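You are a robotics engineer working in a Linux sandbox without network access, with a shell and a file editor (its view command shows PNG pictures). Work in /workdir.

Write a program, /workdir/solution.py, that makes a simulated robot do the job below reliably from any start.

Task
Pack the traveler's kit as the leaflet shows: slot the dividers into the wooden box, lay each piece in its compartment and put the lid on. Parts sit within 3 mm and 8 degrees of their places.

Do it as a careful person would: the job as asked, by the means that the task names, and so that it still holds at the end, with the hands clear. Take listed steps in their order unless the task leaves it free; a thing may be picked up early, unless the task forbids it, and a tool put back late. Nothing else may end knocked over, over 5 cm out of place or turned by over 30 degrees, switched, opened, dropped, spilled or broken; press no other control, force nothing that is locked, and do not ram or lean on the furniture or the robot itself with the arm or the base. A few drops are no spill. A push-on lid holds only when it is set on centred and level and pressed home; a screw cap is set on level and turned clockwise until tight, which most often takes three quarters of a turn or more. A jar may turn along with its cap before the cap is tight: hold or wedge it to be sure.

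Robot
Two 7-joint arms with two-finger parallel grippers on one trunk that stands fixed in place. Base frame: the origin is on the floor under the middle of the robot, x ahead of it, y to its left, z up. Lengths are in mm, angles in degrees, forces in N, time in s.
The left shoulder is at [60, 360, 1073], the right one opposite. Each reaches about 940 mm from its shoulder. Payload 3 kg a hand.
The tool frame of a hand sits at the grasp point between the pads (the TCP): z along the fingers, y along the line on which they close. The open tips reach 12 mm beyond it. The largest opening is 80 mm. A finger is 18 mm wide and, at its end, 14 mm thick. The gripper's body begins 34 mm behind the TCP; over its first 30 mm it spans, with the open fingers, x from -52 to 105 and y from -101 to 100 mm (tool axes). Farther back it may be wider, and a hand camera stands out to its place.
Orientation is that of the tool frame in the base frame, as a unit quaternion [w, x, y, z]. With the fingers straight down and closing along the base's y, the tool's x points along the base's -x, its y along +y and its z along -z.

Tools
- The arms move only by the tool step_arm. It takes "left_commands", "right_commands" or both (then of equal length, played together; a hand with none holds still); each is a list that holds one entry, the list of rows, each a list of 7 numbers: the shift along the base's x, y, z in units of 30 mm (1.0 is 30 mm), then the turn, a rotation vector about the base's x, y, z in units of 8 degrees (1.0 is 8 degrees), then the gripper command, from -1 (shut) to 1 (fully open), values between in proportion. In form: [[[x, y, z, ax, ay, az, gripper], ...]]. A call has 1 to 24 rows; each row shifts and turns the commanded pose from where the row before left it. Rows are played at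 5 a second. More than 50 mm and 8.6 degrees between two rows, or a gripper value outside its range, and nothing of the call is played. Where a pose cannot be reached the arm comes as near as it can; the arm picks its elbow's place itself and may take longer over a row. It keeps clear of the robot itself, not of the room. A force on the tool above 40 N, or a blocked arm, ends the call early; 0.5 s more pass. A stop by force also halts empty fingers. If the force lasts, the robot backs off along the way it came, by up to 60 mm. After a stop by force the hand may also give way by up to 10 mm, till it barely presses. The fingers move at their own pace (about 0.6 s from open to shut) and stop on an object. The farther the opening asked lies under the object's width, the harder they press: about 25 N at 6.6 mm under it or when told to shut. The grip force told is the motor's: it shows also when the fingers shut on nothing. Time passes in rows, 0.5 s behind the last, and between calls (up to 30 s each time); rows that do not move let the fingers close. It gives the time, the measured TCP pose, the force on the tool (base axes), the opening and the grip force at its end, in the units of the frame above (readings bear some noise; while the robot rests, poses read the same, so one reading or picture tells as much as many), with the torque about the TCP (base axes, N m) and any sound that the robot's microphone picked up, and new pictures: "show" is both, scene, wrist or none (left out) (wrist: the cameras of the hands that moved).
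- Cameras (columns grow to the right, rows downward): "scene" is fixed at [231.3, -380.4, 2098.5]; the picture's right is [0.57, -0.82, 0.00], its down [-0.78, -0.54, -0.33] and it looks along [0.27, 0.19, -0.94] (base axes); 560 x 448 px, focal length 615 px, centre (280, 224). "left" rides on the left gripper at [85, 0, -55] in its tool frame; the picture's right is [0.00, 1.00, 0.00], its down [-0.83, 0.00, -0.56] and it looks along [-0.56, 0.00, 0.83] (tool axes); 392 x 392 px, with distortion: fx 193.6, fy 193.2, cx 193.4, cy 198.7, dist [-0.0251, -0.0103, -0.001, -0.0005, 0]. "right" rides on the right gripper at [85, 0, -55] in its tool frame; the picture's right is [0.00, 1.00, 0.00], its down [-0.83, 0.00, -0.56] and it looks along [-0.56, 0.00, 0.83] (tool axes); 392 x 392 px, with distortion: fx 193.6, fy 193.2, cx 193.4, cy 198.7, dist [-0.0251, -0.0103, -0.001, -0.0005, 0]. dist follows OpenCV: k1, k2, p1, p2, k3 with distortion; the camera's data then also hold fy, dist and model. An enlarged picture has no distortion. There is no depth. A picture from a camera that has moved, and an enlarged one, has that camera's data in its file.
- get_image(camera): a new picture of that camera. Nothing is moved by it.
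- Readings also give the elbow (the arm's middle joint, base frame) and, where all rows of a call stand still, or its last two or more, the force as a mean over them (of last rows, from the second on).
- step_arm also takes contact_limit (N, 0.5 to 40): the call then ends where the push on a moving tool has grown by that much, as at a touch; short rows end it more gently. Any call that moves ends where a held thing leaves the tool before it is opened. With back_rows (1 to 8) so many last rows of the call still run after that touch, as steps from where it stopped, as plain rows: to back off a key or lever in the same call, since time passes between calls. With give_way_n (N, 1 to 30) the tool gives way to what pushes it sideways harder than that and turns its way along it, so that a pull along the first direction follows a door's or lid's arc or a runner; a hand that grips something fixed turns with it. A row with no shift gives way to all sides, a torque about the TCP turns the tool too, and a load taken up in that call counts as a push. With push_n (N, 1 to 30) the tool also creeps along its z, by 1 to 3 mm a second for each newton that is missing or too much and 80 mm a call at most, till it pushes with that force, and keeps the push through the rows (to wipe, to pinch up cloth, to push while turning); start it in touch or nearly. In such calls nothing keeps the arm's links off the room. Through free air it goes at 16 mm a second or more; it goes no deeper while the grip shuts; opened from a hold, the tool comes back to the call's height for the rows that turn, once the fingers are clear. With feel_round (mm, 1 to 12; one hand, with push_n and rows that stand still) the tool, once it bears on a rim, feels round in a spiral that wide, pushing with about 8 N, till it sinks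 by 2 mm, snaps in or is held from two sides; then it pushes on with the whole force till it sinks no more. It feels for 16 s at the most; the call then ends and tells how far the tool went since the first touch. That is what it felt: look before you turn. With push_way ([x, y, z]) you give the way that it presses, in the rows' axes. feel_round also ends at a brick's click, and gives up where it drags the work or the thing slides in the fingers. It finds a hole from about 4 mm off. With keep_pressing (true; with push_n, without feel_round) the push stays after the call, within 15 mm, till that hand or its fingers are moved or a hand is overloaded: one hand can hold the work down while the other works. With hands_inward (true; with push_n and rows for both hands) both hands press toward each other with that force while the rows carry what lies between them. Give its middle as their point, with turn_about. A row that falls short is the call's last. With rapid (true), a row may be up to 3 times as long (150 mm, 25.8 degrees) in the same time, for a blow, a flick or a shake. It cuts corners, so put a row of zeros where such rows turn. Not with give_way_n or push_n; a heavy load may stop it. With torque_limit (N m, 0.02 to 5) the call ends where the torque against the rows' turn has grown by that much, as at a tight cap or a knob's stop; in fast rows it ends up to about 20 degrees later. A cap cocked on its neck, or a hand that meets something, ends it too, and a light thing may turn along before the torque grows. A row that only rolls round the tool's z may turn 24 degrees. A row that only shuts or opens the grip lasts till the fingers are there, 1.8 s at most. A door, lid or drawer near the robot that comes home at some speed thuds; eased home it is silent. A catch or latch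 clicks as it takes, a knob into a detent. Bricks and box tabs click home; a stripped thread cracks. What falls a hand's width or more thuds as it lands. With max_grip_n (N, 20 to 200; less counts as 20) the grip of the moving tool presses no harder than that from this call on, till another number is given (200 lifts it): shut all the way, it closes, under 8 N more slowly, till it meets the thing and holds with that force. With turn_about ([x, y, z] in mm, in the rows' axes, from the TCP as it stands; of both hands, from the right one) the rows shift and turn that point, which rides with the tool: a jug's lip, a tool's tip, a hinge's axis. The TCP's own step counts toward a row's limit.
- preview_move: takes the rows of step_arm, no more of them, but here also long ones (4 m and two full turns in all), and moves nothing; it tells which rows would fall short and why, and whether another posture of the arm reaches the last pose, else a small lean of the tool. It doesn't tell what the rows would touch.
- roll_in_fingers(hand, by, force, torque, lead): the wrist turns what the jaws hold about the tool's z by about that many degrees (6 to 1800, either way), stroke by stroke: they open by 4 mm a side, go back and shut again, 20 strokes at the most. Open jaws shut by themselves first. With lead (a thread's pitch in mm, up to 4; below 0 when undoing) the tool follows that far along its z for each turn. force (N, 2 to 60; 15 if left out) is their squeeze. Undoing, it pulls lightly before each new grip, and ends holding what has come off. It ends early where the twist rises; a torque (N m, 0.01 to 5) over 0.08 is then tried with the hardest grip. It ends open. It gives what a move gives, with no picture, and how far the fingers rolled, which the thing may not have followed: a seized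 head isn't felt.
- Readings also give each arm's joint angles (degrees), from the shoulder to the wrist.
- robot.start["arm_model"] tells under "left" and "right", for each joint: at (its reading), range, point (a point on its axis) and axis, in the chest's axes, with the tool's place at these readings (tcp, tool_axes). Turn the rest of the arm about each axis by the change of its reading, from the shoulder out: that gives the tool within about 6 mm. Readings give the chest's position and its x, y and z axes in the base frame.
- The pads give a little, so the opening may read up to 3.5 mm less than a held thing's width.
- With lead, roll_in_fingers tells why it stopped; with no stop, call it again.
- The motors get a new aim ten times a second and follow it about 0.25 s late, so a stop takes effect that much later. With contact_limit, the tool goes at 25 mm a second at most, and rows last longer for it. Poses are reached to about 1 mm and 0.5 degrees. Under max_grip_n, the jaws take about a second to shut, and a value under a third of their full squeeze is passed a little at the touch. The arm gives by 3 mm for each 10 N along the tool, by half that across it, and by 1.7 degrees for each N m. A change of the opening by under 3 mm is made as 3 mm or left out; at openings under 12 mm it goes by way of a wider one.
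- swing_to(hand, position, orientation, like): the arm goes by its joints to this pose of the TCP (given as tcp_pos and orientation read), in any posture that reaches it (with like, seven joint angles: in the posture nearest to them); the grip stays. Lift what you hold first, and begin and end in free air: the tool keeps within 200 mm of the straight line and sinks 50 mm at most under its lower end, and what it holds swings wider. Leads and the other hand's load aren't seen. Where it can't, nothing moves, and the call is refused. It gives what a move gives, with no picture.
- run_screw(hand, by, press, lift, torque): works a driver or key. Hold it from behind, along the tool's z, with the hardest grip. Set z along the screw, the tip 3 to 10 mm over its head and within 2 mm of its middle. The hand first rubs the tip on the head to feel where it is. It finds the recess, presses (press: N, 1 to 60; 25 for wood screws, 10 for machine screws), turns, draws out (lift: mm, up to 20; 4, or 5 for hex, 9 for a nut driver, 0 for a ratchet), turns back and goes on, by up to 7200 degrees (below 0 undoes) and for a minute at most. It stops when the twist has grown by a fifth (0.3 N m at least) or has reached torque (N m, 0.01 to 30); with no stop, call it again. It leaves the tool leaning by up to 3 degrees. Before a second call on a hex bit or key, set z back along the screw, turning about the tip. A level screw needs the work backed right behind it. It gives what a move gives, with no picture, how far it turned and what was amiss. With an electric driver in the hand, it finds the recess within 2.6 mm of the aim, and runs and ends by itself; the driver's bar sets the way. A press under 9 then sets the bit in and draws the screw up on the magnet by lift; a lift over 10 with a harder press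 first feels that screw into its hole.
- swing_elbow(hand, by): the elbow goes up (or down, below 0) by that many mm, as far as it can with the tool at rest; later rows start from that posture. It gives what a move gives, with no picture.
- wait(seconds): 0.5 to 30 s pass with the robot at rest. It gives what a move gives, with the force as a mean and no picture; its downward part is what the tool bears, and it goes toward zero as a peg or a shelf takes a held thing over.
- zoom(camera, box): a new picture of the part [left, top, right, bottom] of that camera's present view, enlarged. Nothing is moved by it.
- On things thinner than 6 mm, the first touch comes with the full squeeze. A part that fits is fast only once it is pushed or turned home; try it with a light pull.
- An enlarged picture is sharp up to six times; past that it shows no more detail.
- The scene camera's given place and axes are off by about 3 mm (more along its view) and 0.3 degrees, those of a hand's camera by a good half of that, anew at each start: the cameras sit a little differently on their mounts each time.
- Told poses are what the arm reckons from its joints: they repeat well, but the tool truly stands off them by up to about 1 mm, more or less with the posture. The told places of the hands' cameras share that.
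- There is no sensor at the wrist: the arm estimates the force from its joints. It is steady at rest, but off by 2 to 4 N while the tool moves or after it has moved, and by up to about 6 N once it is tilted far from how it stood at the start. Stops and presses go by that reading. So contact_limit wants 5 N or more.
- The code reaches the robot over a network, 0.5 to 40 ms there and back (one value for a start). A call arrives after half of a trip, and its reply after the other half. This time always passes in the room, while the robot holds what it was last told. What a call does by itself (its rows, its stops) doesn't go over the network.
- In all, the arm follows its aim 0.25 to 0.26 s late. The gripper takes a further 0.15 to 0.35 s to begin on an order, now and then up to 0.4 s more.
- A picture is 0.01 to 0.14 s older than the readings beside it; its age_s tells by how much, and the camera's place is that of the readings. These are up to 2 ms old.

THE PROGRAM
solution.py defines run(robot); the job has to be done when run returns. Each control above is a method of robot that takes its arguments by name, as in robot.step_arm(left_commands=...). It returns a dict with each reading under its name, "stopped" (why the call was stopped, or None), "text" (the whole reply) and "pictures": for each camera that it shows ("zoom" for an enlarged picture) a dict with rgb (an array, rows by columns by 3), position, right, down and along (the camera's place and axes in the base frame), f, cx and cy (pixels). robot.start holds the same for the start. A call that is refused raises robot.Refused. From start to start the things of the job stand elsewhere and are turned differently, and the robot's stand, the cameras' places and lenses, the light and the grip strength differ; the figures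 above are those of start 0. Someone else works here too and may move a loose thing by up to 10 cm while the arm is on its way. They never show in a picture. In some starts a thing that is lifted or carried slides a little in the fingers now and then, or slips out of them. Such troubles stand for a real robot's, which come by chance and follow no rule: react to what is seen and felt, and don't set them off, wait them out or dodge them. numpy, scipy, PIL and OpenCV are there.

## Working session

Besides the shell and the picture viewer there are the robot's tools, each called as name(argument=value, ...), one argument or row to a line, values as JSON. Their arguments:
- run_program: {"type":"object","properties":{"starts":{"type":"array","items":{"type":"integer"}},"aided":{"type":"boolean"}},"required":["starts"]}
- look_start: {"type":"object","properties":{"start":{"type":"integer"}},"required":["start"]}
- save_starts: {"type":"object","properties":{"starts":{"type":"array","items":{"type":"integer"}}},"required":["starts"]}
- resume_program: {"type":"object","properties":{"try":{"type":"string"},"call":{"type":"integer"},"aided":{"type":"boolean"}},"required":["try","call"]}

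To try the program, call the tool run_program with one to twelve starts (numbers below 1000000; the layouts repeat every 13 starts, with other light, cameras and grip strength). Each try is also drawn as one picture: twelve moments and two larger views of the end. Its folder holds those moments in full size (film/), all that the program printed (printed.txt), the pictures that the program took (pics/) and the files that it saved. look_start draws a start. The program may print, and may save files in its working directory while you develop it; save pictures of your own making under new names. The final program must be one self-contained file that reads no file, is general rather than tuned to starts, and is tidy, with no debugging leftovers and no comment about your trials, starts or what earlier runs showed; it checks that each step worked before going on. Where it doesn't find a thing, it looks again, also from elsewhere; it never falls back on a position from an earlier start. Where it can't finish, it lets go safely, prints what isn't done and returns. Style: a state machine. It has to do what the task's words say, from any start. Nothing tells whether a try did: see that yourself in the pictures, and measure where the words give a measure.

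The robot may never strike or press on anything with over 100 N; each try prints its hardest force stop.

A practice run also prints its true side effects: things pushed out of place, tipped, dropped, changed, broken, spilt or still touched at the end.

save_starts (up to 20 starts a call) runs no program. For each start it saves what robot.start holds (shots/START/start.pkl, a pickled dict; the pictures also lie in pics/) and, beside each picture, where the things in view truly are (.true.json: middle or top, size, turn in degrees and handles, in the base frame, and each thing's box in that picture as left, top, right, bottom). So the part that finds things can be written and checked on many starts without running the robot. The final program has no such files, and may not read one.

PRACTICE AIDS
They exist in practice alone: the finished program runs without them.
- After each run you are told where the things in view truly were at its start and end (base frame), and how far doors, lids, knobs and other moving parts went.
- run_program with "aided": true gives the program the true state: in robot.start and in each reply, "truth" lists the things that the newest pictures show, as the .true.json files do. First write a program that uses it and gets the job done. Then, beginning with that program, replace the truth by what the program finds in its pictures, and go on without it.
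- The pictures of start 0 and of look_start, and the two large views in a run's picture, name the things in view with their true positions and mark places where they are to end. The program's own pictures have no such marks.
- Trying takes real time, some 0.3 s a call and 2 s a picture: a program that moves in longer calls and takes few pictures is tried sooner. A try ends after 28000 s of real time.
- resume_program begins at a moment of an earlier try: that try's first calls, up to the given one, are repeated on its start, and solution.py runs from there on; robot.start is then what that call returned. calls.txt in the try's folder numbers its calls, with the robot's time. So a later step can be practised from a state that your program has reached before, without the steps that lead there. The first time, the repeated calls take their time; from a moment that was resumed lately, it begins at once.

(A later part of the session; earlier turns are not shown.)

```bash
cd /workdir && cat dev/p3.py
```

```text
# --------------------------------------------------------------------------------- planning

SHOULDERS = {"left": np.array([60.0, 360.0, 1073.0]), "right": np.array([60.0, -360.0, 1073.0])}
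UPPER_ARM, FOREARM, ELBOW_CRANK = 326.5, 392.5, 12.1
WRIST_OFFSET, HAND_LENGTH = 88.0, 207.0
WRIST_MIDDLE, WRIST_RANGE = {"left": 45.0, "right": -45.0}, 164.0
FINGERS_DOWN = np.diag([-1.0, 1.0, -1.0])
TIP, PAD = 12.0, 5.0
HOOK = 6.0  # how deep a fingertip dips into a tape's hole
WALL_GAP = 20.0  # between the table and the wall on its right
EASY_LEAN = 18.0  # close in, a stronger lean straightens the wrist, which then rolls freely

HOLDS = {  # how far the fingertips reach down from a thing's top, and how far over its place it is let go
    "bee tin": (9, 10), "tree tin": (9, 10), "teal tape": (7, 6), "red tape": (8, 1),
    "stamp box": (6, 9), "pink tickets": (6, 9), "manila tags": (6, 12), "key": (7, 5),
    **{name: (11, 0) for name in DIVIDERS},
}


def upright(x, y, z, yaw):
    pose = frame((x, y, z), yaw)
    pose[:3, :3] = pose[:3, :3] @ FINGERS_DOWN
    return pose


def tool_poses(tips, yaws, tilts=0.0):
    """Poses with the pads over the tips and their lowest edge at that height; tilt is about the closing line."""
    yaws, tilts, _ = np.broadcast_arrays(np.atleast_1d(yaws), tilts, np.atleast_2d(tips)[:, 0])
    tools = np.tile(np.eye(4), (len(yaws), 1, 1))
    turns = Rotation.from_euler("ZY", np.column_stack([yaws, -tilts]), degrees=True)
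    tools[:, :3, :3] = turns.as_matrix() @ FINGERS_DOWN
    tools[:, :3, 3] = tips - PAD * tools[:, :3, 2] * [1, 1, 0]
    tools[:, 2, 3] += -TIP * tools[:, 2, 2] + 9 * np.abs(tools[:, 2, 0])
    return tools


def twist_of(tools):
    """How far the tools are turned about the vertical, whatever their lean."""
    return np.degrees(np.arctan2(-tools[..., 1, 0] - tools[..., 0, 1], tools[..., 1, 1] - tools[..., 0, 0]))


def swing_of(tool):
    """The tool's lean as a level rotation vector."""
    return unit(np.cross(tool[:3, 2], UP)) * lean_of(tool)


def eased(tool, lean):
    """The pose set more upright, so that it leans by no more than that."""
    tool = tool.copy()
    tool[:3, :3] = rotation_matrix(-unit(swing_of(tool)) * max(lean_of(tool) - lean, 0)) @ tool[:3, :3]
    return tool


def winding(hand, tools):
    """About how far the last joint is turned from the middle of its range."""
    return wrap(bearing(hand, tools[..., :3, 3]) - twist_of(tools) - WRIST_MIDDLE[hand])


def wrist_of(hand, tools):
    """The wrist, with the elbow up: its centre, its turn from the middle of its range, its roll and its bend."""
    axis = tools[..., :3, 2]
    flange = tools[..., :3, 3] - HAND_LENGTH * axis - SHOULDERS[hand]
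    forearm = unit(flange * [1, 1, 0])
    for share in (1, 0.6, 0.6, 0.6, 0):
        out = unit(forearm - (forearm * axis).sum(-1, keepdims=True) * axis)
        centre = flange - WRIST_OFFSET * out
        far = np.linalg.norm(centre, axis=-1, keepdims=True)
        droop = np.arccos(np.clip((far ** 2 + FOREARM ** 2 - UPPER_ARM ** 2) / (2 * far * FOREARM), -1, 1))
        slope = np.arcsin(centre[..., 2:] / far) - droop - np.radians(ELBOW_CRANK)
        ahead = unit(centre * [1, 1, 0])
        forearm = forearm + share * (ahead * np.cos(slope) + UP * np.sin(slope) - forearm)
    turn = np.degrees(np.arctan2((out * tools[..., :3, 1]).sum(-1), -(out * tools[..., :3, 0]).sum(-1)))
    roll = np.degrees(np.arccos(np.clip((np.cross(axis, out) * np.cross(ahead, UP)).sum(-1), -1, 1)))
    bend = np.degrees(np.arctan2((forearm * out).sum(-1), (forearm * axis).sum(-1)))
    return centre + SHOULDERS[hand], wrap(turn - WRIST_MIDDLE[hand]), roll, bend


def strain(hand, tools, spare=0.0):
    """How hard the poses are for the arm: 0 where they are easy, infinite where they are out of its range."""
    centre, turn, roll, bend = wrist_of(hand, tools)
    slack = UPPER_ARM + FOREARM - np.linalg.norm(centre - SHOULDERS[hand], axis=-1)
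    play = np.where(np.abs(winding(hand, tools)) < 170, WRIST_RANGE - np.abs(turn), 0)
    cost = np.maximum(1 - slack / 15, 0) + np.maximum(1 - play / 60, 0) + np.maximum(1 - bend / 15, 0) + roll / 100
    return np.where((slack > 1 + spare) & (play > 10 + spare + roll / 3) & (roll < 50), cost, np.inf)


def hand_points(opening):
    """Points on the surface of the hand, in the tool frame."""
    def shell(x, y, z):
        points = grid(span(*x, 6), span(*y, 6), span(*z, 6))
        return points[np.isin(points[:, 0], x) | np.isin(points[:, 1], y) | (points[:, 2] == z[1])]

    finger = grid(span(-9, 9, 4.5), span(0, 1, 0.34), span(-34, TIP, 4))
    finger[:, 1] = opening / 2 + finger[:, 1] * (14.3 + 0.6 * np.maximum(-3.7 - finger[:, 2], 0))
    link = [at_height(disc(96), z) for z in (-110, -150, -210)]
    return np.vstack([finger, finger * [1, -1, 1], shell((-22, 22), (-101, 101), (-76, -34)),
                      shell((-52, -22), (-16, 16), (-80, -44)), shell((22, 108), (-22, 22), (-80, -45)),
                      grid([-30, 30], [-98, 98], [-90, -110]), grid([-25, 25], [-95], [-110, -150]), *link])


def clear(relief, hand, tools, opening, stride=1):
    """Which poses keep the hand and the wrist above the relief; with a stride it is only a quick first check."""
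    def above(points):
        return (points[..., 2] > relief[cells_of(points)]).all(-1)

    points = hand_points(opening)[::stride] @ tools[:, :3, :3].transpose(0, 2, 1) + tools[:, None, :3, 3]
    centre, _, _, bend = wrist_of(hand, tools)
    radii = np.where(bend[:, None] < 11, (62, 170, 62), 62)  # a straight wrist may roll far out to the side
    return above(points) & above(centre[:, None] + radii[:, None] * unit(grid([-1, 0, 1], [-1, 0, 1], [-1, 0])))


@dataclass
class Move:
    """One way to move a thing: where the tool takes it and where it leaves it."""
    hand: str
    take: np.ndarray
    leave: np.ndarray
    opening: float
    cost: float


class World:
    """Where the things were last seen, and what the arms can do with them from there."""

    def __init__(self, poses, borders):
        self.poses = poses
        points = cell_points(TABLE)
        past = {side: apply(inverse(pose), points)[:, 0].reshape(SHAPE) for side, pose in borders.items()}
        self.inset = -np.max(list(past.values()), axis=0)
        self.wall = borders["right"][1, 3] - WALL_GAP
        leaflet = np.clip(1.5 * (past["far"] + 4), 0, 300)
        self.room = np.float32(TABLE + 1 + leaflet + 999 * (past["right"] > WALL_GAP - 5))

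    def having(self, **poses):
        """A copy in which some things stand elsewhere, or with None are gone."""
        other = copy.copy(self)
        other.poses = {name: pose for name, pose in {**self.poses, **poses}.items() if pose is not None}
        return other

    def without(self, *names):
        return self.having(**dict.fromkeys(names))

    def place(self, name):
        return self.poses["box"] @ PLACES[name]

    def relief(self, margin):
        """For each cell, the height that the hand has to keep above."""
        solids = []
        for name, pose in self.poses.items():
            for x, y, length, width, bottom, top in KINDS[name].blocks:
                grown = length + 2 * margin, width + 2 * margin
                outline = disc(grown[0]) if KINDS[name].round else oblong(*grown, x, y)
                corners = apply(pose, np.vstack([at_height(outline, bottom), at_height(outline, top)]))
                solids.append((corners[:, 2].max() + 2, cv2.convexHull(np.float32(corners[:, :2]))[:, 0]))
        relief = np.zeros(SHAPE, np.float32)
        for top, outline in sorted(solids, key=lambda solid: solid[0]):
            paint(relief, outline, top)
        return np.maximum(relief, self.room)

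    def effort(self, hand, tools, opening, spare=0.0):
        """The strain of the poses, raised where the hand passes close to something and infinite where it hits."""
        cost = strain(hand, tools, spare)
        hard, soft = self.relief(2.5 + spare / 2), self.relief(7)
        for relief, stride, penalty in ((hard, 23, np.inf), (hard, 1, np.inf), (soft, 1, 0.7)):
            open_ones = np.flatnonzero(np.isfinite(cost))
            cost[open_ones[~clear(relief, hand, tools[open_ones], opening, stride)]] += penalty
        return cost

    def passable(self, tools, start, goal, opening):
        """From which of the poses the right hand can go along with a thing, all the way from start to goal."""
        stops = between(start, goal, int(np.linalg.norm((goal - start)[:3, 3]) / 8) + 3) @ inverse(start)
        on_way = (stops @ tools[:, None]).reshape(-1, 4, 4)
        return clear(self.relief(2.5), "right", on_way, opening).reshape(-1, len(stops)).all(1)

    def packing(self, name, spare=(0.0, 0.0), giver=None):
        """The best way to take a thing straight to its place in the box, or None.

        spare is for each end of the way; giver is the pose of the other hand, if that holds the thing.
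        """
        if lies_flat(self.poses[name]):
            return self.pinching(name)
        holds, opening = packing_holds(name)
        takes = np.vstack([self.poses[name] @ frame(yaw=yaw) @ holds for yaw in own_turns(name)])
        leaves = np.tile(self.place(name) @ holds, (len(takes) // len(holds), 1, 1))
        under = [LIES_ON[name]] if name in LIES_ON and inside(self.poses["box"], self.poses[name]) else []
        ground = self.poses[name][2, 3] + max(KINDS[name].size[2] - 6.5, 0) if under else TABLE
        takes[:, 2, 3] += np.maximum(ground + 1.2 - lowest_tip(takes), 0)
        moves = []
        for hand in hands_for(name):
            cost = self.without(*self.poses).effort(hand, leaves, opening, spare[1]) + np.abs(takes[:, 2, 0]) * 5
            if name == "lid":  # best not turned end for end, and held with the camera over the far long side
                cost += 2 * (leaves[:, :3, 1] @ self.place(name)[:3, 1]) ** 2
                cost += 3 * (np.abs(wrap(twist_of(leaves) - twist_of(takes))) > 90)
                cost += 4 * (leaves[:, :3, 0] @ heading(bearing(hand, self.place(name)[:3, 3])) < 0.3)
            if giver is not None:
                cost[np.linalg.norm(takes[:, :2, 3] - giver[:2, 3], axis=1) < 65] = np.inf
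            open_ones = np.isfinite(cost)
            cost[open_ones] += self.without(name, *under).effort(hand, takes[open_ones], opening, spare[0])
            best = cost.argmin()
            moves += [Move(hand, takes[best], leaves[best], opening, cost[best])] * bool(np.isfinite(cost[best]))
        return min(moves, key=lambda move: move.cost, default=None)

    def pinching(self, name):
        """The best way for the left hand to take a flat divider by its edges, near one end, or None."""
        pose, opening = self.poses[name], 31
        face = frame(apply(pose, (0, 0, 11)), yaw_of(pose), -np.degrees(np.arcsin(pose[2, 0])))
        insets = (0, 5, 10, 25, 40, 55) if name == "long divider" else (0, 5, 10)  # the rest is for the other hand
        ends, yaws, tilts, insets, heights = grid((0, 180), (0, 180), (0, 15, 30), insets, (-4, -2, 0, 1)).T
        tips = heading(ends) * (KINDS[name].size[0] / 2 - insets[:, None]) + heights[:, None] * UP
        takes = face @ tool_poses(tips, ends + yaws, np.where(yaws, tilts, -tilts))  # leaning away from its middle
        cost = self.without(name).effort("left", takes, opening) + tilts / 15 + heights / 3
        cost += np.maximum(10 - insets, 0) / 8 + insets / 80
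        take = shifted(takes[cost.argmin()], -2 * UP)  # so that the tips brush what it lies on
        return Move("left", take, take, opening, cost.min()) if np.isfinite(cost.min()) else None

    def fetching(self, name, spare=0.0):
        """The ways to take a piece off the table, however awkward, as (cost, tool, opening, twist), best first.

        twist is how far the closing jaws will turn the piece.
        """
        kind, pose, ways = KINDS[name], self.poses[name], []
        length, width, height = kind.size
        if kind.round:
            sides = [(np.arange(0, 360, 10), 0, length + 10, (-5, 0, 5))]
        elif name == "key":
            sides = [(np.array([0, 180]), 0, 22, (-8, 0, 8))]
        else:
            sides = [(turn + np.array([0, 180]), twist,
                      across / np.cos(np.radians(twist)) + 18 * np.tan(np.radians(abs(twist))) + 10,
                      span(-along / 2 + 11, along / 2 - 11, 12) if twist == 0 else (-5, 0, 5))
                     for turn, along, across in ((0, length, width), (90, width, length))
                     for twist in (0, -12, 12, -24, 24, -36, 36)]
        others = self.without(name)
        relief = others.relief(2.5)
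        for turns, twist, opening, offsets in sides:
            if opening > 80:
                continue
            turn, tilt, offset, depth = grid(turns + twist, np.arange(-45, 46, 3), offsets, (0, 4)).T
            tip = max(pose[2, 3] + height - 13, TABLE + 2.5) if name != "key" else max(pose[2, 3] - 2, TABLE + 1.2)
            tips = at_height(pose[:2, 3] + offset[:, None] * heading(yaw_of(pose) + turn)[:, :2], tip)
            tips[:, 2] += depth * (name != "key")
            tools = tool_poses(tips, yaw_of(pose) + turn, tilt)
            cost = np.abs(tilt) / 12 + np.abs(offset) / (6 if kind.round else 20) + depth / 8 + abs(twist) / 12
            cost += strain("right", tools, spare)
            chosen = cheapest(cost, len(cost))
            chosen = chosen[clear(relief, "right", tools[chosen], opening, 23)][:500]
            cost = cost[chosen] + others.effort("right", tools[chosen], opening, spare)
            ways += [(c, tool, opening, twist) for c, tool in zip(cost, tools[chosen]) if np.isfinite(c)]
        return sorted(ways, key=lambda way: way[0])

    def staging(self, name, later=None):
        """A way to move a piece to a free spot from which it can be packed, or None.

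        later is the box's pose to come, whose way there has to stay free.
        """
        ways = self.fetching(name)
        if not ways:
            return None
        cost, take, opening, twist = ways[0]
        squared = self.poses[name] @ frame(yaw=twist)
        leave = eased(take, max(EASY_LEAN, lean_of(take) - 24))  # the piece then comes down edge first
        lowest = min(corners_of(name, leave @ inverse(take) @ squared)[:, 2].min(), lowest_tip(leave) - 1.5)
        grasp = inverse(frame((*squared[:2, 3], lowest), yaw_of(squared))) @ leave
        others = self.without(name)
        then = others if later is None else others.having(box=later)
        free = np.uint8((others.relief(0) < TABLE + 2) & (self.inset > 0))
        for pose in [] if later is None else between(self.poses["box"], later):
            paint(free, footprint("box", pose), 0)
        room = cv2.distanceTransform(free, cv2.DIST_L2, 5)[::5, ::5].ravel() * CELL - KINDS[name].size[0] / 2
        spots = cell_points(TABLE).reshape(*SHAPE, 3)[::5, ::5].reshape(-1, 3)
        far = np.linalg.norm(spots[:, :2] - SHOULDERS["right"][:2], axis=1)
< truncated 16 characters >np.minimum(room, 45) - 0.05 * np.linalg.norm(spots - self.poses[name][:3, 3], axis=1)
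        merit[(room < 14) | (far > 785) | (far < 570 + 7 * lean_of(leave)) | (spots[:, 1] > 0)] = -np.inf
        for _ in range(90):
            spot = spots[merit.argmax()]
            if not np.isfinite(merit.max()):
                break
            merit[np.linalg.norm(spots - spot, axis=1) < 20] = -np.inf
            turns = np.array([0, -15, 15, -30, 30] + ([] if lean_of(take) > 10 else [-60, 60, -90, 90, -135, 135]))
            turns = turns + bearing("right", spot) - bearing("right", take[:3, 3])
            poses = np.array([frame(spot, yaw_of(squared) + turn) for turn in turns])
            leaves = poses @ grasp
            costs = others.effort("right", leaves, opening, 3) + np.arange(len(turns)) * 0.05
            for i in np.argsort(costs)[:4]:
                if np.isfinite(costs[i]) and then.having(**{name: poses[i]}).packing(name, (5, 0)):
                    return Move("right", take, leaves[i], opening, cost + costs[i])
        return None

    def dragging(self, name, goals, finger=0):
        """The best way to draw a piece by its top, with the fingertips, to one of the goals, or None.

        With finger 1 or -1 only that one presses on it, and the hand stays off to the side.
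        """
        pose = self.poses[name]
        astride = name == LIES_ON["key"] and inside(self.poses["box"], self.poses.get("key", frame()))
        others = self.without(name, *["key"] * astride)
        opening = 60 if finger else 20 if astride or "tin" in name else 14
        tips = finger * (opening / 2 + np.array([0, 14])) if finger else (-21, 21)
        yaws = np.arange(0, 360, 180 if astride else 15)
        ways = (0, -45, -90, -135) if pose[1, 3] < self.wall + 70 else (0,)  # outwards, or round towards the wall
        yaws, tilts, ways, leads = grid(yaws, np.arange(0, 41, 5), ways, (0, 4, 8)).T
        takes = tool_poses((0, 0, 0), yaw_of(pose) + yaws)
        outwards = tilts[:, None] * heading(bearing("right", pose[:3, 3]) + ways - 90)
        takes[:, :3, :3] = rotation_matrix(outwards) @ takes[:, :3, :3]
        corners = grid([-9, 9], tips, [TIP]) @ takes[:, :3, :3].transpose(0, 2, 1)
        lowest = corners[..., 2:] < corners[..., 2:].min(1, keepdims=True) + 1
        takes[:, :3, 3] = apply(pose, (0, 0, KINDS[name].size[2])) - (corners * lowest).sum(1) / lowest.sum(1)
        takes[:, :3, 3] += leads[:, None] * unit((goals[0] - pose)[:3, 3] * (1, 1, 0))  # towards the open
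        return others.drawing(pose, goals, takes, tilts / 12 + leads / 4, opening)

    def hooking(self, name, goals, opening):
        """The best way to draw a tape to one of the goals with a leaning finger hooked into its hole, or None."""
        pose = self.poses[name]
        yaws, tilts, signs, sides = grid(np.arange(0, 360, 5), np.arange(25, 46, 3), (-1, 1), (-1, 1)).T
        takes = tool_poses(apply(pose, (0, 0, KINDS[name].size[2] - HOOK)), yaws, signs * tilts)
        takes[:, :3, 3] += sides[:, None] * (opening / 2 + 7) * takes[:, :3, 1]
        return self.without(name).drawing(pose, goals, takes, tilts / 12, opening)

    def drawing(self, start, goals, takes, cost, opening):
        """The cheapest of these poses of the right hand from which it can take a piece along to one of the goals."""
        cost = cost + self.effort("right", takes, opening)
        takes, cost = takes[np.isfinite(cost)], cost[np.isfinite(cost)]
        for goal in goals if len(takes) else ():
            halfway, leaves = (at @ inverse(start) @ takes for at in between(start, goal, 3)[1:])
            total = cost + sum(self.effort("right", tools, opening) for tools in (halfway, leaves)) / 2
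            total[np.abs(winding("right", takes) - winding("right", leaves)) > 190] = np.inf
            chosen = cheapest(total, 30)
            for best in chosen[self.passable(takes[chosen], start, goal, opening)]:
                return Move("right", takes[best], leaves[best], opening, total[best])
        return None

    def pulling(self, name):
        """A way to draw a piece that the jaws can't get round out into the open, or None."""
        pose = self.poses[name]
        taken = (self.without(name).relief(3) > TABLE + 2) | (self.inset < 0)
        room = cv2.distanceTransform(np.uint8(~taken), cv2.DIST_L2, 5) * CELL
        ranked, outline = [], apply(pose, rim(KINDS[name].outline(1), 0, 5)[:, :3])
        for length, way in grid((30, 45, 70, 100, 140), np.arange(0, 360, 10)):
            goal = shifted(pose, length * heading(way))
            ahead = outline + np.linspace(0, length, 8)[1:, None, None] * heading(way)
            far = reach_to(goal)
            if not taken[cells_of(ahead)].any() and far < max(reach_to(pose) - 15, 780):
                space = min(room[cells_of(goal[:2, 3])], 80) + min(goal[1, 3] - self.wall, 140)
                ranked.append((length / 3 + max(far - 780, 0) - space, length, goal))
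        ranked.sort(key=lambda entry: entry[0])
        goals = [goal for i, (_, length, goal) in enumerate(ranked) if sum(e[1] == length for e in ranked[:i]) < 3]
        if "tape" in name:  # pressed from above, it would tip up
            moves = (self.hooking(name, goals, opening) for opening in (20, 50, 78))
        else:
            moves = (self.dragging(name, goals, finger) for finger in (0, 1, -1) if goals)
        return next(filter(None, moves), None)

    def blocker(self, name):
        """A loose piece that has to go before this thing can be moved, or None."""
        box, place = self.poses["box"], self.poses[name][:3, 3]
        loose = [other for other in PIECES
                 if other != name and other in self.poses and not inside(box, self.poses[other])]
        loose.sort(key=lambda other: np.linalg.norm(self.poses[other][:3, 3] - place) + 200 * (other == "key"))
        for count in range(1, len(loose) + 1):
            then = self.without(*loose[:count])
            if then.packing(name) or name in PIECES and (then.staging if then.fetching(name) else then.pulling)(name):
                return next((other for other in loose[count - 1::-1] if self.fetching(other)), None)
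        return None

    def sliding(self, goal):
        """The best way to pull the box by a wall to the goal, or None."""
        box = self.poses["box"]
        spots = [(x, 70.5 * side, 0) for x in (-80, -40, 0, 40, 80) for side in (-1, 1)]
        spots += [(115.5 * side, y, 90) for y in (-35, 0, 35) for side in (-1, 1)]
        spots = np.vstack([spots, spots + np.array([0, 0, 180])])
        holds = tool_poses(at_height(spots[:, :2], RIM - 11), spots[:, 2])
        takes, leaves = box @ holds, goal @ holds
        pull = unit(leaves[:, :2, 3] - takes[:, :2, 3])
        arm = takes[:, :2, 3] - box[:2, 3]
        cost = np.abs(arm[:, 0] * pull[:, 1] - arm[:, 1] * pull[:, 0]) / 60 + np.linalg.norm(arm, axis=1) / 100
        cost += self.without("box").effort("right", takes, 24) + self.without("box").effort("right", leaves, 24)
        cost[np.abs(winding("right", takes) - winding("right", leaves)) > 120] = np.inf
        best = cost.argmin()
        return Move("right", takes[best], leaves[best], 24, cost[best]) if np.isfinite(cost[best]) else None

    def peephole(self, hand, over, held):
        """A pose of the hand, near the one over the box, from which its camera sees the box past the held lid."""
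        box, edges = self.poses["box"], rim(KINDS["box"].outline(), RIM, 4)
        points, tangents = apply(box, edges[:, :3]), edges[:, 3:6] @ box[:3, :3].T

        def merit(tool):
            corners = corners_of("lid", tool @ held)
            grazes = (corners[:, 2] < self.room[cells_of(corners)] + 15).any()
            if grazes or np.isinf(self.effort(hand, tool[None], KNOB, 3)):
                return -1
            rays = points - apply(tool, CAMERA_PLACE)  # an edge tells most where it is near and seen from above
            sharpness = 100 * unit(rays)[:, 2] / np.linalg.norm(np.cross(tangents, rays), axis=1)
            seen = in_sight(tool, points, [(tool @ held, KINDS["lid"].blocks)])
            return min(*((seen * sharpness ** 2) @ np.abs(edges[:, 3:5])), 2)

        ways = grid((110, 150), bearing(hand, over[:3, 3]) + np.array([180, 150, 210, 120, 240, 90, 270]))
        return max((shifted(over, length * heading(way)) for length, way in ways), key=merit)

    def serves(self, names, spare=0.0):
        """Whether, with the box where it is, each of these things can be got to its place."""
        return (all(self.packing(name, (spare, spare)) for name in names if name not in PIECES)
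                and not self.hindered(names, spare))

    def hindered(self, names, spare=0.0):
        """The pieces among these that can't be taken or can't be laid in, whatever other pieces are cleared away."""
        def able(name):
            laying = strain("right", self.place(name) @ packing_holds(name)[0], spare).min()
            alone = self.without(*(other for other in PIECES if other != name))
            return np.isfinite(laying) and (alone.packing(name) or alone.fetching(name) or alone.pulling(name))
        return [name for name in names if name in PIECES and not able(name)]

    def box_goal(self, names, wanted=None):
        """Where to pull the box so that it serves these things, with the pieces to clear away first, or None.

        There it also leaves the hand room to fetch the wanted piece.
        """
        box = self.poses["box"]
        steps = grid(np.arange(-152, 81, 8), np.arange(-140, 141, 10), np.arange(-45, 46, 5))
        goals = np.tile(box, (len(steps), 1, 1))
        goals[:, :3, :3] = Rotation.from_euler("z", steps[:, 2], degrees=True).as_matrix() @ box[:3, :3]
        goals[:, :2, 3] += steps[:, :2]
        way = np.linalg.norm(steps[:, :2], axis=1)
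        cost = way / 100 + np.abs(steps[:, 2]) / 50 + 0.5 * (way > 47) + 0.5 * (np.abs(steps[:, 2]) > 27)
        for name in names:
            holds = packing_holds(name)[0]
            starts = np.array([self.poses[name] @ frame(yaw=yaw) @ holds for yaw in own_turns(name)])
            open_ones = np.flatnonzero(np.isfinite(cost))
            least = np.full(len(open_ones), np.inf)
            for hand in hands_for(name):
                for hold in holds[np.isfinite(strain(hand, starts)).any(0) | (name in PIECES)]:
                    leaves = goals[open_ones] @ (PLACES[name] @ hold)
                    least = np.minimum(least, strain(hand, leaves, 5) + 5 * abs(hold[2, 0]))
            cost[open_ones] += least * (0.5 if name == "lid" else 0.15)
        steps, goals, cost = (array[np.isfinite(cost)] for array in (steps, goals, cost))
        corners = goals[:, None, :3, :3] @ at_height(KINDS["box"].outline(), 0)[..., None]
        cost[self.inset[cells_of(corners[..., 0] + goals[:, None, :3, 3])].min(1) < 12] = np.inf
        in_way = {name: swept(box, steps, name, pose) for name, pose in self.poses.items()
                  if name != "box" and not inside(box, pose)}
        for name, hit in in_way.items():
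            cost[hit] += 1.5 if name in PIECES and name != "key" and self.fetching(name) else np.inf
        for _, take, opening, _ in self.without("box").fetching(wanted)[:1] if wanted else []:
            hand = apply(take, hand_points(opening))
            cost[gap(box, steps, hand[hand[:, 2] < TABLE + RIM + 3]) < 7] = np.inf
        for _ in range(60):
            if not len(cost) or not np.isfinite(cost.min()):
                break
            best = cost.argmin()
            cleared = [name for name, hit in in_way.items() if hit[best]]
            then = self.having(box=goals[best], **dict.fromkeys(cleared))
            rest = [name for name in names if name not in cleared]
            if all(then.packing(name, (3, 3)) for name in rest if name not in PIECES):
                stuck = then.hindered(rest, 3)
                movable = "key" not in stuck and all(self.fetching(name) for name in stuck)
                if movable and self.without(*cleared).sliding(goals[best]):
                    return goals[best], cleared + stuck
            cost[(np.abs(steps - steps[best]) < (9, 11, 6)).all(1)] = np.inf
        return None


def cheapest(costs, count):
    """The indices of so many of the finite costs at most, the lowest first."""
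    return np.argsort(costs)[:min(np.isfinite(costs).sum(), count)]


def bearing(hand, points):
    way = points - SHOULDERS[hand]
    return np.degrees(np.arctan2(way[..., 1], way[..., 0]))


def reach_to(pose):
    return float(np.linalg.norm(pose[:2, 3] - SHOULDERS["right"][:2]))


def lowest_tip(tools):
    return tools[..., 2, 3] + TIP * tools[..., 2, 2] - 9 * np.abs(tools[..., 2, 0])


def inside(box, pose):
    return bool((np.abs(apply(inverse(box), pose[:3, 3])[:2]) < (118, 73)).all())


def between(start, end, count=6):
    turn = wrap(yaw_of(end) - yaw_of(start))
    return [frame(start[:3, 3] + share * (end[:3, 3] - start[:3, 3]), yaw_of(start) + share * turn)
            for share in np.linspace(0, 1, count)]


def gap(box, steps, points):
    """For each step (x, y, turn) of the box, how far it then is from the nearest of the points."""
    way = heading(yaw_of(box) + steps[:, 2])
    x, y = (points[:, :2] - box[:2, 3] - steps[:, None, :2]).transpose(2, 0, 1)
    along, across = x * way[:, :1] + y * way[:, 1:2], y * way[:, :1] - x * way[:, 1:2]
    return np.maximum(np.abs(along) - 118.5, np.abs(across) - 73.5).min(1)


def swept(box, steps, name, pose):
    """For each step of the box, whether it comes too close to that thing on its way."""
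    points = np.vstack([apply(pose, rim(KINDS[name].outline(), 0, 8)[:, :3])[:, :2], footprint(name, pose)[:4]])
    least = min(8.0, gap(box, np.zeros((1, 3)), points)[0] - 1.5)
    return np.any([gap(box, steps * share, points) < least for share in (0.15, 0.3, 0.5, 0.75, 1)], axis=0)


def hands_for(name):
    return ("left", "right") if name == "lid" else ("right",)


def own_turns(name):
    """The turns that leave a thing looking the same."""
    if "tape" in name:
        return np.arange(0, 360, 15)
    return (0, 180) if "short" in name or name == "lid" else (0,)


def packing_holds(name):
    """The tool poses, in a thing's own frame, with which it can be set into the box, and the opening for them."""
    length, width, height = KINDS[name].size
    if name == "lid":
        yaws, tilts = grid(np.arange(0, 360, 10), (-16, -22, -28, -34)).T  # so the camera sees past it
        return tool_poses((0, 0, KNOB_TOP - 16), yaws, tilts), KNOB + 16
    tip = height - HOLDS[name][0]
    if name in DIVIDERS:
        yaws, tilts = grid((0, 180), (0, -6, 6, -12, -18)).T
        return tool_poses(heading(yaws) * (86 - length / 2) + (0, 0, tip), yaws, tilts), 16
    if KINDS[name].round:
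        return tool_poses((0, 0, tip), (45, 135, 225, 315)), length + 10
    return tool_poses((1 if name == "key" else 0, 0, tip), (0, 180)), 14 if name == "key" else width + 10
```

```bash
cd /workdir && cat dev/p4.py; cat dev/dbg.py; cat dev/inj3.py; cat dev/build.sh
```

```text
# ----------------------------------------------------------------------------------- an arm

PICTURE = 392
ELBOW_LEAN = {"left": 0.0, "right": -8.0}
LEFT_UPRIGHT = (29, 17, 0, 110, 0, 53, 29)  # the joint angles of an easy posture with the fingers down
CARRY = TABLE + RIM + 24
TURN_STEP = 7.5
OUT_OF_REACH = "out of reach"


class Setback(Exception):
    """A step did not work; the job may still go on after a new look."""


class Arm:
    """One arm with its gripper and its camera."""

    def __init__(self, robot, hand):
        self.robot, self.hand = robot, hand
        self.lens = robot.start["pictures"][hand]
        self.mount, self.cast, self.calibrated = np.eye(4), np.zeros(2), False
        self.wall = -np.inf  # the y of the wall on the right, once it has been seen
        self.read(robot.start)
        self.aim, self.opening, self.aim_known, self.at_rest = self.pose, 80.0, True, True

    def read(self, reply):
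        w, x, y, z = reply[f"{self.hand}_orientation"]
        self.pose = frame(reply[f"{self.hand}_tcp_pos"])
        self.pose[:3, :3] = Rotation.from_quat([x, y, z, w]).as_matrix()
        self.width = reply[f"{self.hand}_width"]
        self.joints = reply[f"{self.hand}_joint angles"]

    def heed(self, reply):
        """Takes in the reply to a move, and returns why the move ended early, if it did."""
        self.read(reply)
        self.at_rest = False
        reason = reply["stopped"] or (OUT_OF_REACH if OUT_OF_REACH in reply["text"] else None)
        if reason:
            self.aim, self.aim_known = self.pose, False
            if "left the tool" in reason:
                raise Setback("the held thing slipped out of the fingers")
        return reason

    def play(self, poses, **options):
        """Leads the tool through the poses, and returns why it was stopped, if it was."""
        rows = []
        for a, b in zip([self.aim, *poses], poses):
            shift = b[:3, 3] - a[:3, 3]
            parts = int(np.linalg.norm(shift) / 49) + 1
            rows += [[*shift / 30 / parts, *turn_from(a, b) / 8 / parts, self.opening / 40 - 1]] * parts
        for first in range(0, len(rows), 24):
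            commands = {f"{self.hand}_commands": [np.round(rows[first:first + 24], 5).tolist()]}
            stopped = self.heed(self.robot.step_arm(**commands, **options))
            if stopped:
                return stopped
        self.aim = poses[-1]
        return None

    def path(self, goal, step, turn):
        """Poses on the straight way to the goal that keep the last joint within its range."""
        start, hand = self.aim, self.hand
        twist = bearing(hand, goal[:3, 3]) - winding(hand, goal) - bearing(hand, start[:3, 3]) + winding(hand, start)
        first, last = swing_of(start), swing_of(goal)
        turned_back = rotation_matrix(-twist * UP) @ last
        carried = np.linalg.norm(turned_back - first) < np.linalg.norm(last - first) / 2  # keeps a load level
        lean = (turned_back if carried else last) - first
        way = goal[:3, 3] - start[:3, 3]
        count = int(np.ceil(1.25 * max(np.linalg.norm(way) / step, np.hypot(twist, np.linalg.norm(lean)) / turn, 0.1)))
        shares = np.linspace(0, 1, count + 1)[1:]
        poses = []
        for share in shares - 0.25 * np.sin(2 * np.pi * shares) / (2 * np.pi):
            pose = upright(*start[:3, 3] + share * way, twist_of(start) + share * twist)
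            swing = rotation_matrix(carried * share * twist * UP) @ (first + share * lean)
            pose[:3, :3] = rotation_matrix(swing) @ pose[:3, :3]
            poses.append(pose)
        return poses

    def in_bounds(self, tool):
        """The pose, drawn in till it lies well within reach and clear of the wall."""
        way = wrist_of(self.hand, tool)[0] - SHOULDERS[self.hand]
        excess = np.linalg.norm(way[:2]) - np.sqrt((UPPER_ARM + FOREARM - 6) ** 2 - way[2] ** 2)
        tool = shifted(tool, -max(excess, 0) * unit(way * [1, 1, 0]))
        return shifted(tool, (0, max(self.wall + 4 - apply(tool, hand_points(80))[:, 1].min(), 0), 0))

    def follow(self, poses):
        stopped = self.play(poses)
        miss = inverse(poses[-1]) @ self.pose
        if stopped == OUT_OF_REACH and np.linalg.norm([*miss[:3, 3], *rotation_vector(miss[:3, :3])]) < 3:
            return
        if stopped:
            raise Setback(f"the {self.hand} arm was stopped: {stopped}")

    def move(self, goal, step=40.0, turn=TURN_STEP):
        """A move through free air, straight unless a turn on the way would swing the hand out of bounds."""
        poses = self.path(goal, step, turn)
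        if np.linalg.norm(turn_from(self.aim, goal)) > 5:
            poses[:-1] = map(self.in_bounds, poses[:-1])
        self.follow(poses)
        if not self.aim_known:
            self.aim_known = True
            miss = self.pose[:3, 3] - self.aim[:3, 3]
            twist = turn_from(self.aim, self.pose)
            self.aim = shifted(self.aim, miss - miss.clip(-0.4, 0.4))
            self.aim[:3, :3] = rotation_matrix(twist - twist.clip(-0.3, 0.3)) @ self.aim[:3, :3]

    def touch(self, goal, force=8.0, step=4.0):
        """A slow straight move that ends where it meets something; returns how far short of the goal."""
        way = unit(goal[:3, 3] - self.aim[:3, 3])
        for _ in range(2):  # the force is only an estimate, so a touch counts once it is felt again
            if not self.play(self.path(goal, step, 2.0), contact_limit=force):
                break
            self.aim = shifted(goal, way * ((self.pose[:3, 3] - goal[:3, 3]) @ way))
        return float((goal[:3, 3] - self.pose[:3, 3]) @ way)

    def press(self, goal, force):
        """Presses down with that force, and keeps it up on the way to the goal."""
        poses = [self.aim] * 5 + self.path(goal, 4.0, 3.0) + [goal] * 2
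        if self.play(poses, push_n=force, push_way=[0, 0, -1]) == OUT_OF_REACH:  # which cuts such a call short
            self.play(self.path(shifted(goal, (self.pose[2, 3] - 1 - goal[2, 3]) * UP), 4.0, 3.0), contact_limit=20)
        self.aim, self.aim_known = self.pose, False

    def rise(self, by, step=20.0):
        self.move(shifted(self.aim, by * UP), step)

    def grip(self, opening, rows=1):
        self.opening = min(opening, 80.0)
        self.play([self.aim] * rows)
        return self.width

    def swing(self, goal, like):
        """Goes to the goal by the joints, into the posture most like these angles."""
        x, y, z, w = Rotation.from_matrix(goal[:3, :3]).as_quat()
        stopped = self.heed(self.robot.swing_to(hand=self.hand, position=goal[:3, 3].tolist(),
                                                orientation=[w, x, y, z], like=np.float64(like).tolist()))
        if stopped:
            raise Setback(f"the {self.hand} arm was stopped: {stopped}")
        self.aim = goal

    def roll(self, by):
        self.follow([self.aim @ frame(yaw=yaw) for yaw in span(0, by, TURN_STEP)[1:]])

    def tuck_elbow(self):
        """Turning the tool swings the elbow out sideways; this brings it back, leaning a little off the wall."""
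        change = ELBOW_LEAN[self.hand] - self.joints[2]
        if abs(change) > 9:
            with suppress(self.robot.Refused):
                self.swing(self.aim, self.joints + change * np.array([-0.8, 0, 1, 0, -0.8, 0, 0.4]))

    def travel(self, goal, step=40.0):
        """Goes up clear of everything, across and down to the goal; turns only well away from wall and leaflet."""
        if lean_of(self.aim) > 60:
            if self.aim[2, 1] > 0:
                self.roll(180)
            self.swing(upright(*self.aim[:3, 3], 0), LEFT_UPRIGHT)
        start = self.aim
        level = max(aloft(start)[2, 3], aloft(goal)[2, 3], min(start[2, 3], goal[2, 3]))
        stops = [shifted(pose, max(level - pose[2, 3], 0) * UP) for pose in (start, goal)]
        if np.linalg.norm(turn_from(start, goal)) > 12:
            inner = [eased(pose, EASY_LEAN if self.hand == "right" else 90) for pose in stops]
            for pose in inner:
                pose[:2, 3] = min(pose[0, 3], 810), max(pose[1, 3], self.wall + 200)
            stops[1:1] = inner
        for stop in stops:
            if not np.allclose(stop, self.aim, atol=1e-3):
                poses = self.path(stop, step, TURN_STEP)
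                for leg in np.array_split(poses, len(poses) // 14 + 1):
                    self.move(self.in_bounds(leg[-1]), step)
                    self.tuck_elbow()
        if not np.allclose(goal, self.aim, atol=1e-3):
            self.move(goal, step)

    def look(self, points=None, margin=0.15):
        """A picture enlarged so that the points just fit in, or the whole view."""
        low, side = np.zeros(2), PICTURE
        if points is not None:
            local = (apply(inverse(self.pose), points) - CAMERA_PLACE) @ CAMERA_AXES.T
            pixels = self.lens["f"] * local[:, :2] / np.maximum(local[:, 2:], 1) + [self.lens["cx"], self.lens["cy"]]
            pixels = pixels.clip(0, PICTURE)
            side = int(np.clip(np.ptp(pixels, axis=0).max() * (1 + 2 * margin), PICTURE / 6, PICTURE))
            low = ((pixels.min(0) + pixels.max(0) - side) / 2).clip(0, PICTURE - side)
        return self.zoom(*low, side)

    def zoom(self, left, top, side):
        if not self.at_rest:  # a picture is a little older than the readings beside it
            self.heed(self.robot.wait(seconds=0.5))
            self.at_rest = True
        box = [int(left), int(top), int(left) + side, int(top) + side]
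        picture = self.robot.zoom(camera=self.hand, box=box)["pictures"]["zoom"]
        return View(picture, self.pose, self.width, self.mount, self.cast)


def aloft(tool):
    """The pose raised, if need be, till the hand and what it may hold pass over the box."""
    lowest = min(apply(tool, hand_points(40))[:, 2].min() - 5, lowest_tip(tool) - 12)
    return shifted(tool, max(CARRY - lowest, 0) * UP)



# ======== development logging ========
import pickle, traceback, time as _time
_LOG = {'pics': [], 'fits': []}
_NOW = {'truth': None, 't': 0}
_f = open('log.txt', 'w')
def _p(*a):
    print('%6.1f' % _NOW['t'], *a, file=_f, flush=True)
_TN = {'box':'keepsake box','lid':'keepsake box lid','divider rest':'divider rest','key rest':'key rest','long divider':'long divider','first short divider':'short divider','second short divider':'short divider','bee tin':'bee seal tin','tree tin':'tree seal tin','teal tape':'teal washi tape','stamp box':'postage stamp box','pink tickets':'pink ticket bundle','manila tags':'manila tag bundle','red tape':'red washi tape','key':'little brass key'}
_OUT = []
_INJ = []
def print(*a, file=None, flush=False):
    import builtins
    if file is None:
        _p('>>', *a); _OUT.append(('%.0f ' % _NOW['t'] if 'Setb' in str(a[0]) else '') + ' '.join(map(str, a))[:110])
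    else: builtins.print(*a, file=file, flush=flush)
class _Spy:
    def __init__(s, r): s.r = r; s.start = r.start; s.Refused = r.Refused; s.n = 0
    def __getattr__(s, k):
        def call(**kw):
            P = _NOW.get('P')
            if k == 'step_arm' and P is not None and P.held is not None and _INJ and P.name == _INJ[0][0] and _NOW['state'] == _INJ[0][1]:
                _INJ[0][2] -= len(kw[P.arm.hand + '_commands'][0])
                if _INJ[0][2] <= 0:
                    h = P.arm.hand + '_commands'; rows = kw[h][0]; rows = rows[:max(len(rows) + _INJ[0][2], 1)]
                    _p('INJECT', _INJ.pop(0)); w = P.arm.width
                    s.r.step_arm(**{h: [rows + [[0] * 6 + [(w + 9) / 40 - 1]] * 3]})
                    rep = s.r.step_arm(**{h: [[[0] * 6 + [-1]] * 3]}); s.n += 2
                    rep['stopped'] = 'the held thing left the tool'; _NOW['t'] = rep['t']
                    return rep
            try: rep = getattr(s.r, k)(**kw); s.n += 1
            except s.Refused as e: _p('REFUSED', k, e); raise
            _NOW['t'] = rep.get('t', _NOW['t'])
            if rep.get('truth'): _NOW['truth'] = rep['truth']
            if k not in ('zoom', 'preview_move', 'wait'):
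                h = kw.get('hand') or ('left' if 'left_commands' in kw else 'right')
                rows = kw.get(h + '_commands', [[]])[0]
                w, x, y, z = rep[h + '_orientation']; R = Rotation.from_quat([x, y, z, w]).as_matrix()
                _p(f"#{s.n} {k[:5]} {h[0]} n{len(rows)}", rep[h + '_tcp_pos'], 'yaw %.1f lean %.1f' % (np.degrees(np.arctan2(-R[0, 1], R[1, 1])), lean_of(R)), 'w', rep[h + '_width'], 'F', rep[h + '_ft_force'], 'q', np.round([*rep[h + '_joint angles'], rep[h + '_elbow'][1]]).astype(int).tolist(), {a: b for a, b in kw.items() if 'commands' not in a and a not in ('hand', 'position', 'orientation', 'like')} or '', rep['stopped'] or ('SHORT ' + rep['text'].split('as the arm can')[1][:90] if 'out of reach' in rep['text'] else ''), [l for l in rep['text'].split('\n') if 'sound' in l or 'heard' in l] or '')
            return rep
        return call
_vi = View.__init__
def _vinit(s, picture, tool, opening, mount, cast):
    _vi(s, picture, tool, opening, mount, cast); s.id = len(_LOG['pics'])
    d = {k: v for k, v in picture.items() if k != 'rgb'}
    d.update(png=cv2.imencode('.png', picture['rgb'])[1], tcp=tool[:3, 3].copy(), R=tool[:3, :3].copy(), w=opening, truth=_NOW['truth'], t=_NOW['t'], cast=cast)
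    _LOG['pics'].append(d)
View.__init__ = _vinit
_fit = fit
_QUIET = [0]
def _tr(name, pose, views):
    c = apply(pose, (0, 0, KINDS[name].size[2] / 2))
    L = [t for t in (_LOG['pics'][views[-1].id]['truth'] or []) if t['name'] == _TN.get(name) and 'size' in t]
    if not L: return ''
    t = min(L, key=lambda t: np.linalg.norm(c - t['centre']))
    return 'err %s %.1f tilt %s' % (np.round(c - t['centre'], 1), wrap(yaw_of(pose) - t['yaw']), t['tilt'])
def _rec(kind, views, name, pose, out, q, a, k):
    _LOG['fits'].append(dict(kind=kind, name=name, views=[v.id for v in views], mount=views[0].mount.copy(), init=pose, out=out, q=q, a=a, k=k))
    d = inverse(pose) @ out
    _p(f"  {kind}{len(_LOG['fits'])-1} {name} v{[v.id for v in views]} q{q:.2f}", np.round(out[:3, 3], 1), '%.1f/%.1f' % (yaw_of(out), lean_of(out)), 'moved', np.round(d[:3, 3], 1), '%.1f' % yaw_of(d), _tr(name, out, views))
def fit(views, name, pose, *a, **k):
    out, q = _fit(views, name, pose, *a, **k)
    if not _QUIET[0]: _rec('fit', views, name, pose, out, q, a, k)
    return out, q
_fh = fit_held
def fit_held(views, name, tool, held, *a, **k):
    out, q = _fh(views, name, tool, held, *a, **k)
    _rec('held', views, name, tool @ held, tool @ out, q, a, k)
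    _LOG['fits'][-1].update(tool=tool, held=held)
    d = out @ inverse(held); _p('     slip xyz', np.round(d[:3, 3], 1), 'pitch %.1f' % rotation_vector(d[:3, :3])[1])
    return out, q
_identify = identify
def identify(views, name, pose, *a, **k):
    _QUIET[0] += 1
    try: out, q = _identify(views, name, pose, *a, **k)
    finally: _QUIET[0] -= 1
    _rec('ident', views, name, pose, out, q, a, k)
    return out, q
_fd = Packer.find_dividers
def _find(s, *a, **k):
    _QUIET[0] += 1
    try: r = _fd(s, *a, **k)
    finally: _QUIET[0] -= 1
    _p('  dividers', {n[:5]: np.round([*p[:2, 3], yaw_of(p)]).tolist() for n, p in r.items()}); return r
Packer.find_dividers = _find
_rum = rummage
def rummage(views, name, start, *a):
    _QUIET[0] += 1
    try: tries = _rum(views, name, start, *a)
    finally: _QUIET[0] -= 1
    _LOG.setdefault('rum', []).append(dict(name=name, views=[v.id for v in views], mount=views[0].mount.copy(), start=start, poses=dict(_NOW['P'].world.poses), ground=a[0].astype(np.float16), screens=a[1]))
    for flat in (0, 1):
        others = {n: p for n, p in _NOW['P'].world.poses.items() if n != name}
        some = [(p, q - accounted_for(views, name, p, others)) for p, q in tries if lies_flat(p) == flat]
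        if some: out, q = best_of(some, views, name, a[1]); _rec('rummage', views, name, start, out, q, (), {})
    return tries
_es = end_sign
def end_sign(views, name, pose, *a):
    v = _es(views, name, pose, *a); _p('  sign', name, round(v, 3)); return v
_sm = seal_moved
def seal_moved(*a):
    v = _sm(*a); _p('  seal moved', v); return v
_cal = calibrate
def calibrate(views, name, pose):
    r = _cal(views, name, pose); _p('  cal', np.round(r[1][:3, 3], 2), np.round(rotation_vector(r[1][:3, :3]), 2), round(r[2], 2), _tr(name, r[0], views)); return r
def _wrap_state(n):
    f = getattr(Packer, n)
    def g(s):
        _p('STATE', n, s.name or ''); _NOW['P'] = s; _NOW['state'] = n
        try: return f(s)
        except Setback as e: _p('SETBACK', e); raise
    g.__name__ = n; setattr(Packer, n, g)
_src = [n for n in Packer.__dict__ if callable(Packer.__dict__[n]) and Packer.__dict__[n].__code__.co_argcount == 1 and not (Packer.__dict__[n].__code__.co_flags & 12) and n not in ('park','glance','packed','follow_piece','follow_divider','place_of_held','hover','set_down','line_up','box_stands','grasp','above_slots') and not n.startswith('_')]
for _n in _src: _wrap_state(_n)
MOST_SETBACKS = 10
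_mp = Packer.pinpoint
def _mp2(s, name, place):
    pose, q = _mp(s, name, place)
    if _NOW['state'] == 'verify':
        off = inverse(place) @ pose
        if q < SEEN - 0.1: print(name[:6], 'unseen')
        else:
            _p('  off', name, off[:3, 3].round(1), '%.1f lean %.1f' % (yaw_of(off), lean_of(off)))
            if name in PIECES and (np.hypot(*off[:2, 3]) > 1.95 or abs(yaw_of(off)) > 5.2): print('%.0f' % _NOW['t'], name[:4], off[:2, 3].round(1), round(yaw_of(off)))
    return pose, q
Packer.pinpoint = _mp2
_run = run
def run(robot):
    import builtins
    t0 = _time.process_time()
    try: (globals().get('experiment') or _run)(_Spy(robot))
    except Exception:
        _p(traceback.format_exc()); _OUT.append(traceback.format_exc()[-300:])
    finally:
        pickle.dump(_LOG, open('log.pkl', 'wb'))
        builtins.print('\n'.join(_OUT)[-1200:]); builtins.print('pics', len(_LOG['pics']), 'cpu %.0f' % (_time.process_time() - t0))
MOST_SETBACKS = 8
_run0 = _run
def experiment(robot):
    rng = np.random.default_rng(int(abs(robot.start['left_tcp_pos'][0]) * 10 + abs(robot.start['right_tcp_pos'][1]) * 1000))
    for n in DIVIDERS: _INJ.append([n, 'slot', int(rng.integers(4, 18))])
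    print(str([i[2] for i in _INJ]))
    ch = Packer.choose
    def choose(s):
        if not s.unchecked and s.todo[0] == 'bee tin': print('dividers done'); s.todo = []; return s.finish
        return ch(s)
    Packer.choose = choose
    _run0(robot)
#!/bin/bash
# usage: build.sh [final | dbg [experiment.py]]
cd /workdir/dev
if [ "$1" = final ]; then cat p[0-9].py > ../solution.py; else cat p[0-9].py dbg.py $2 > ../solution.py; fi
python3 -c "import ast;ast.parse(open('/workdir/solution.py').read())" && wc -l ../solution.py
```

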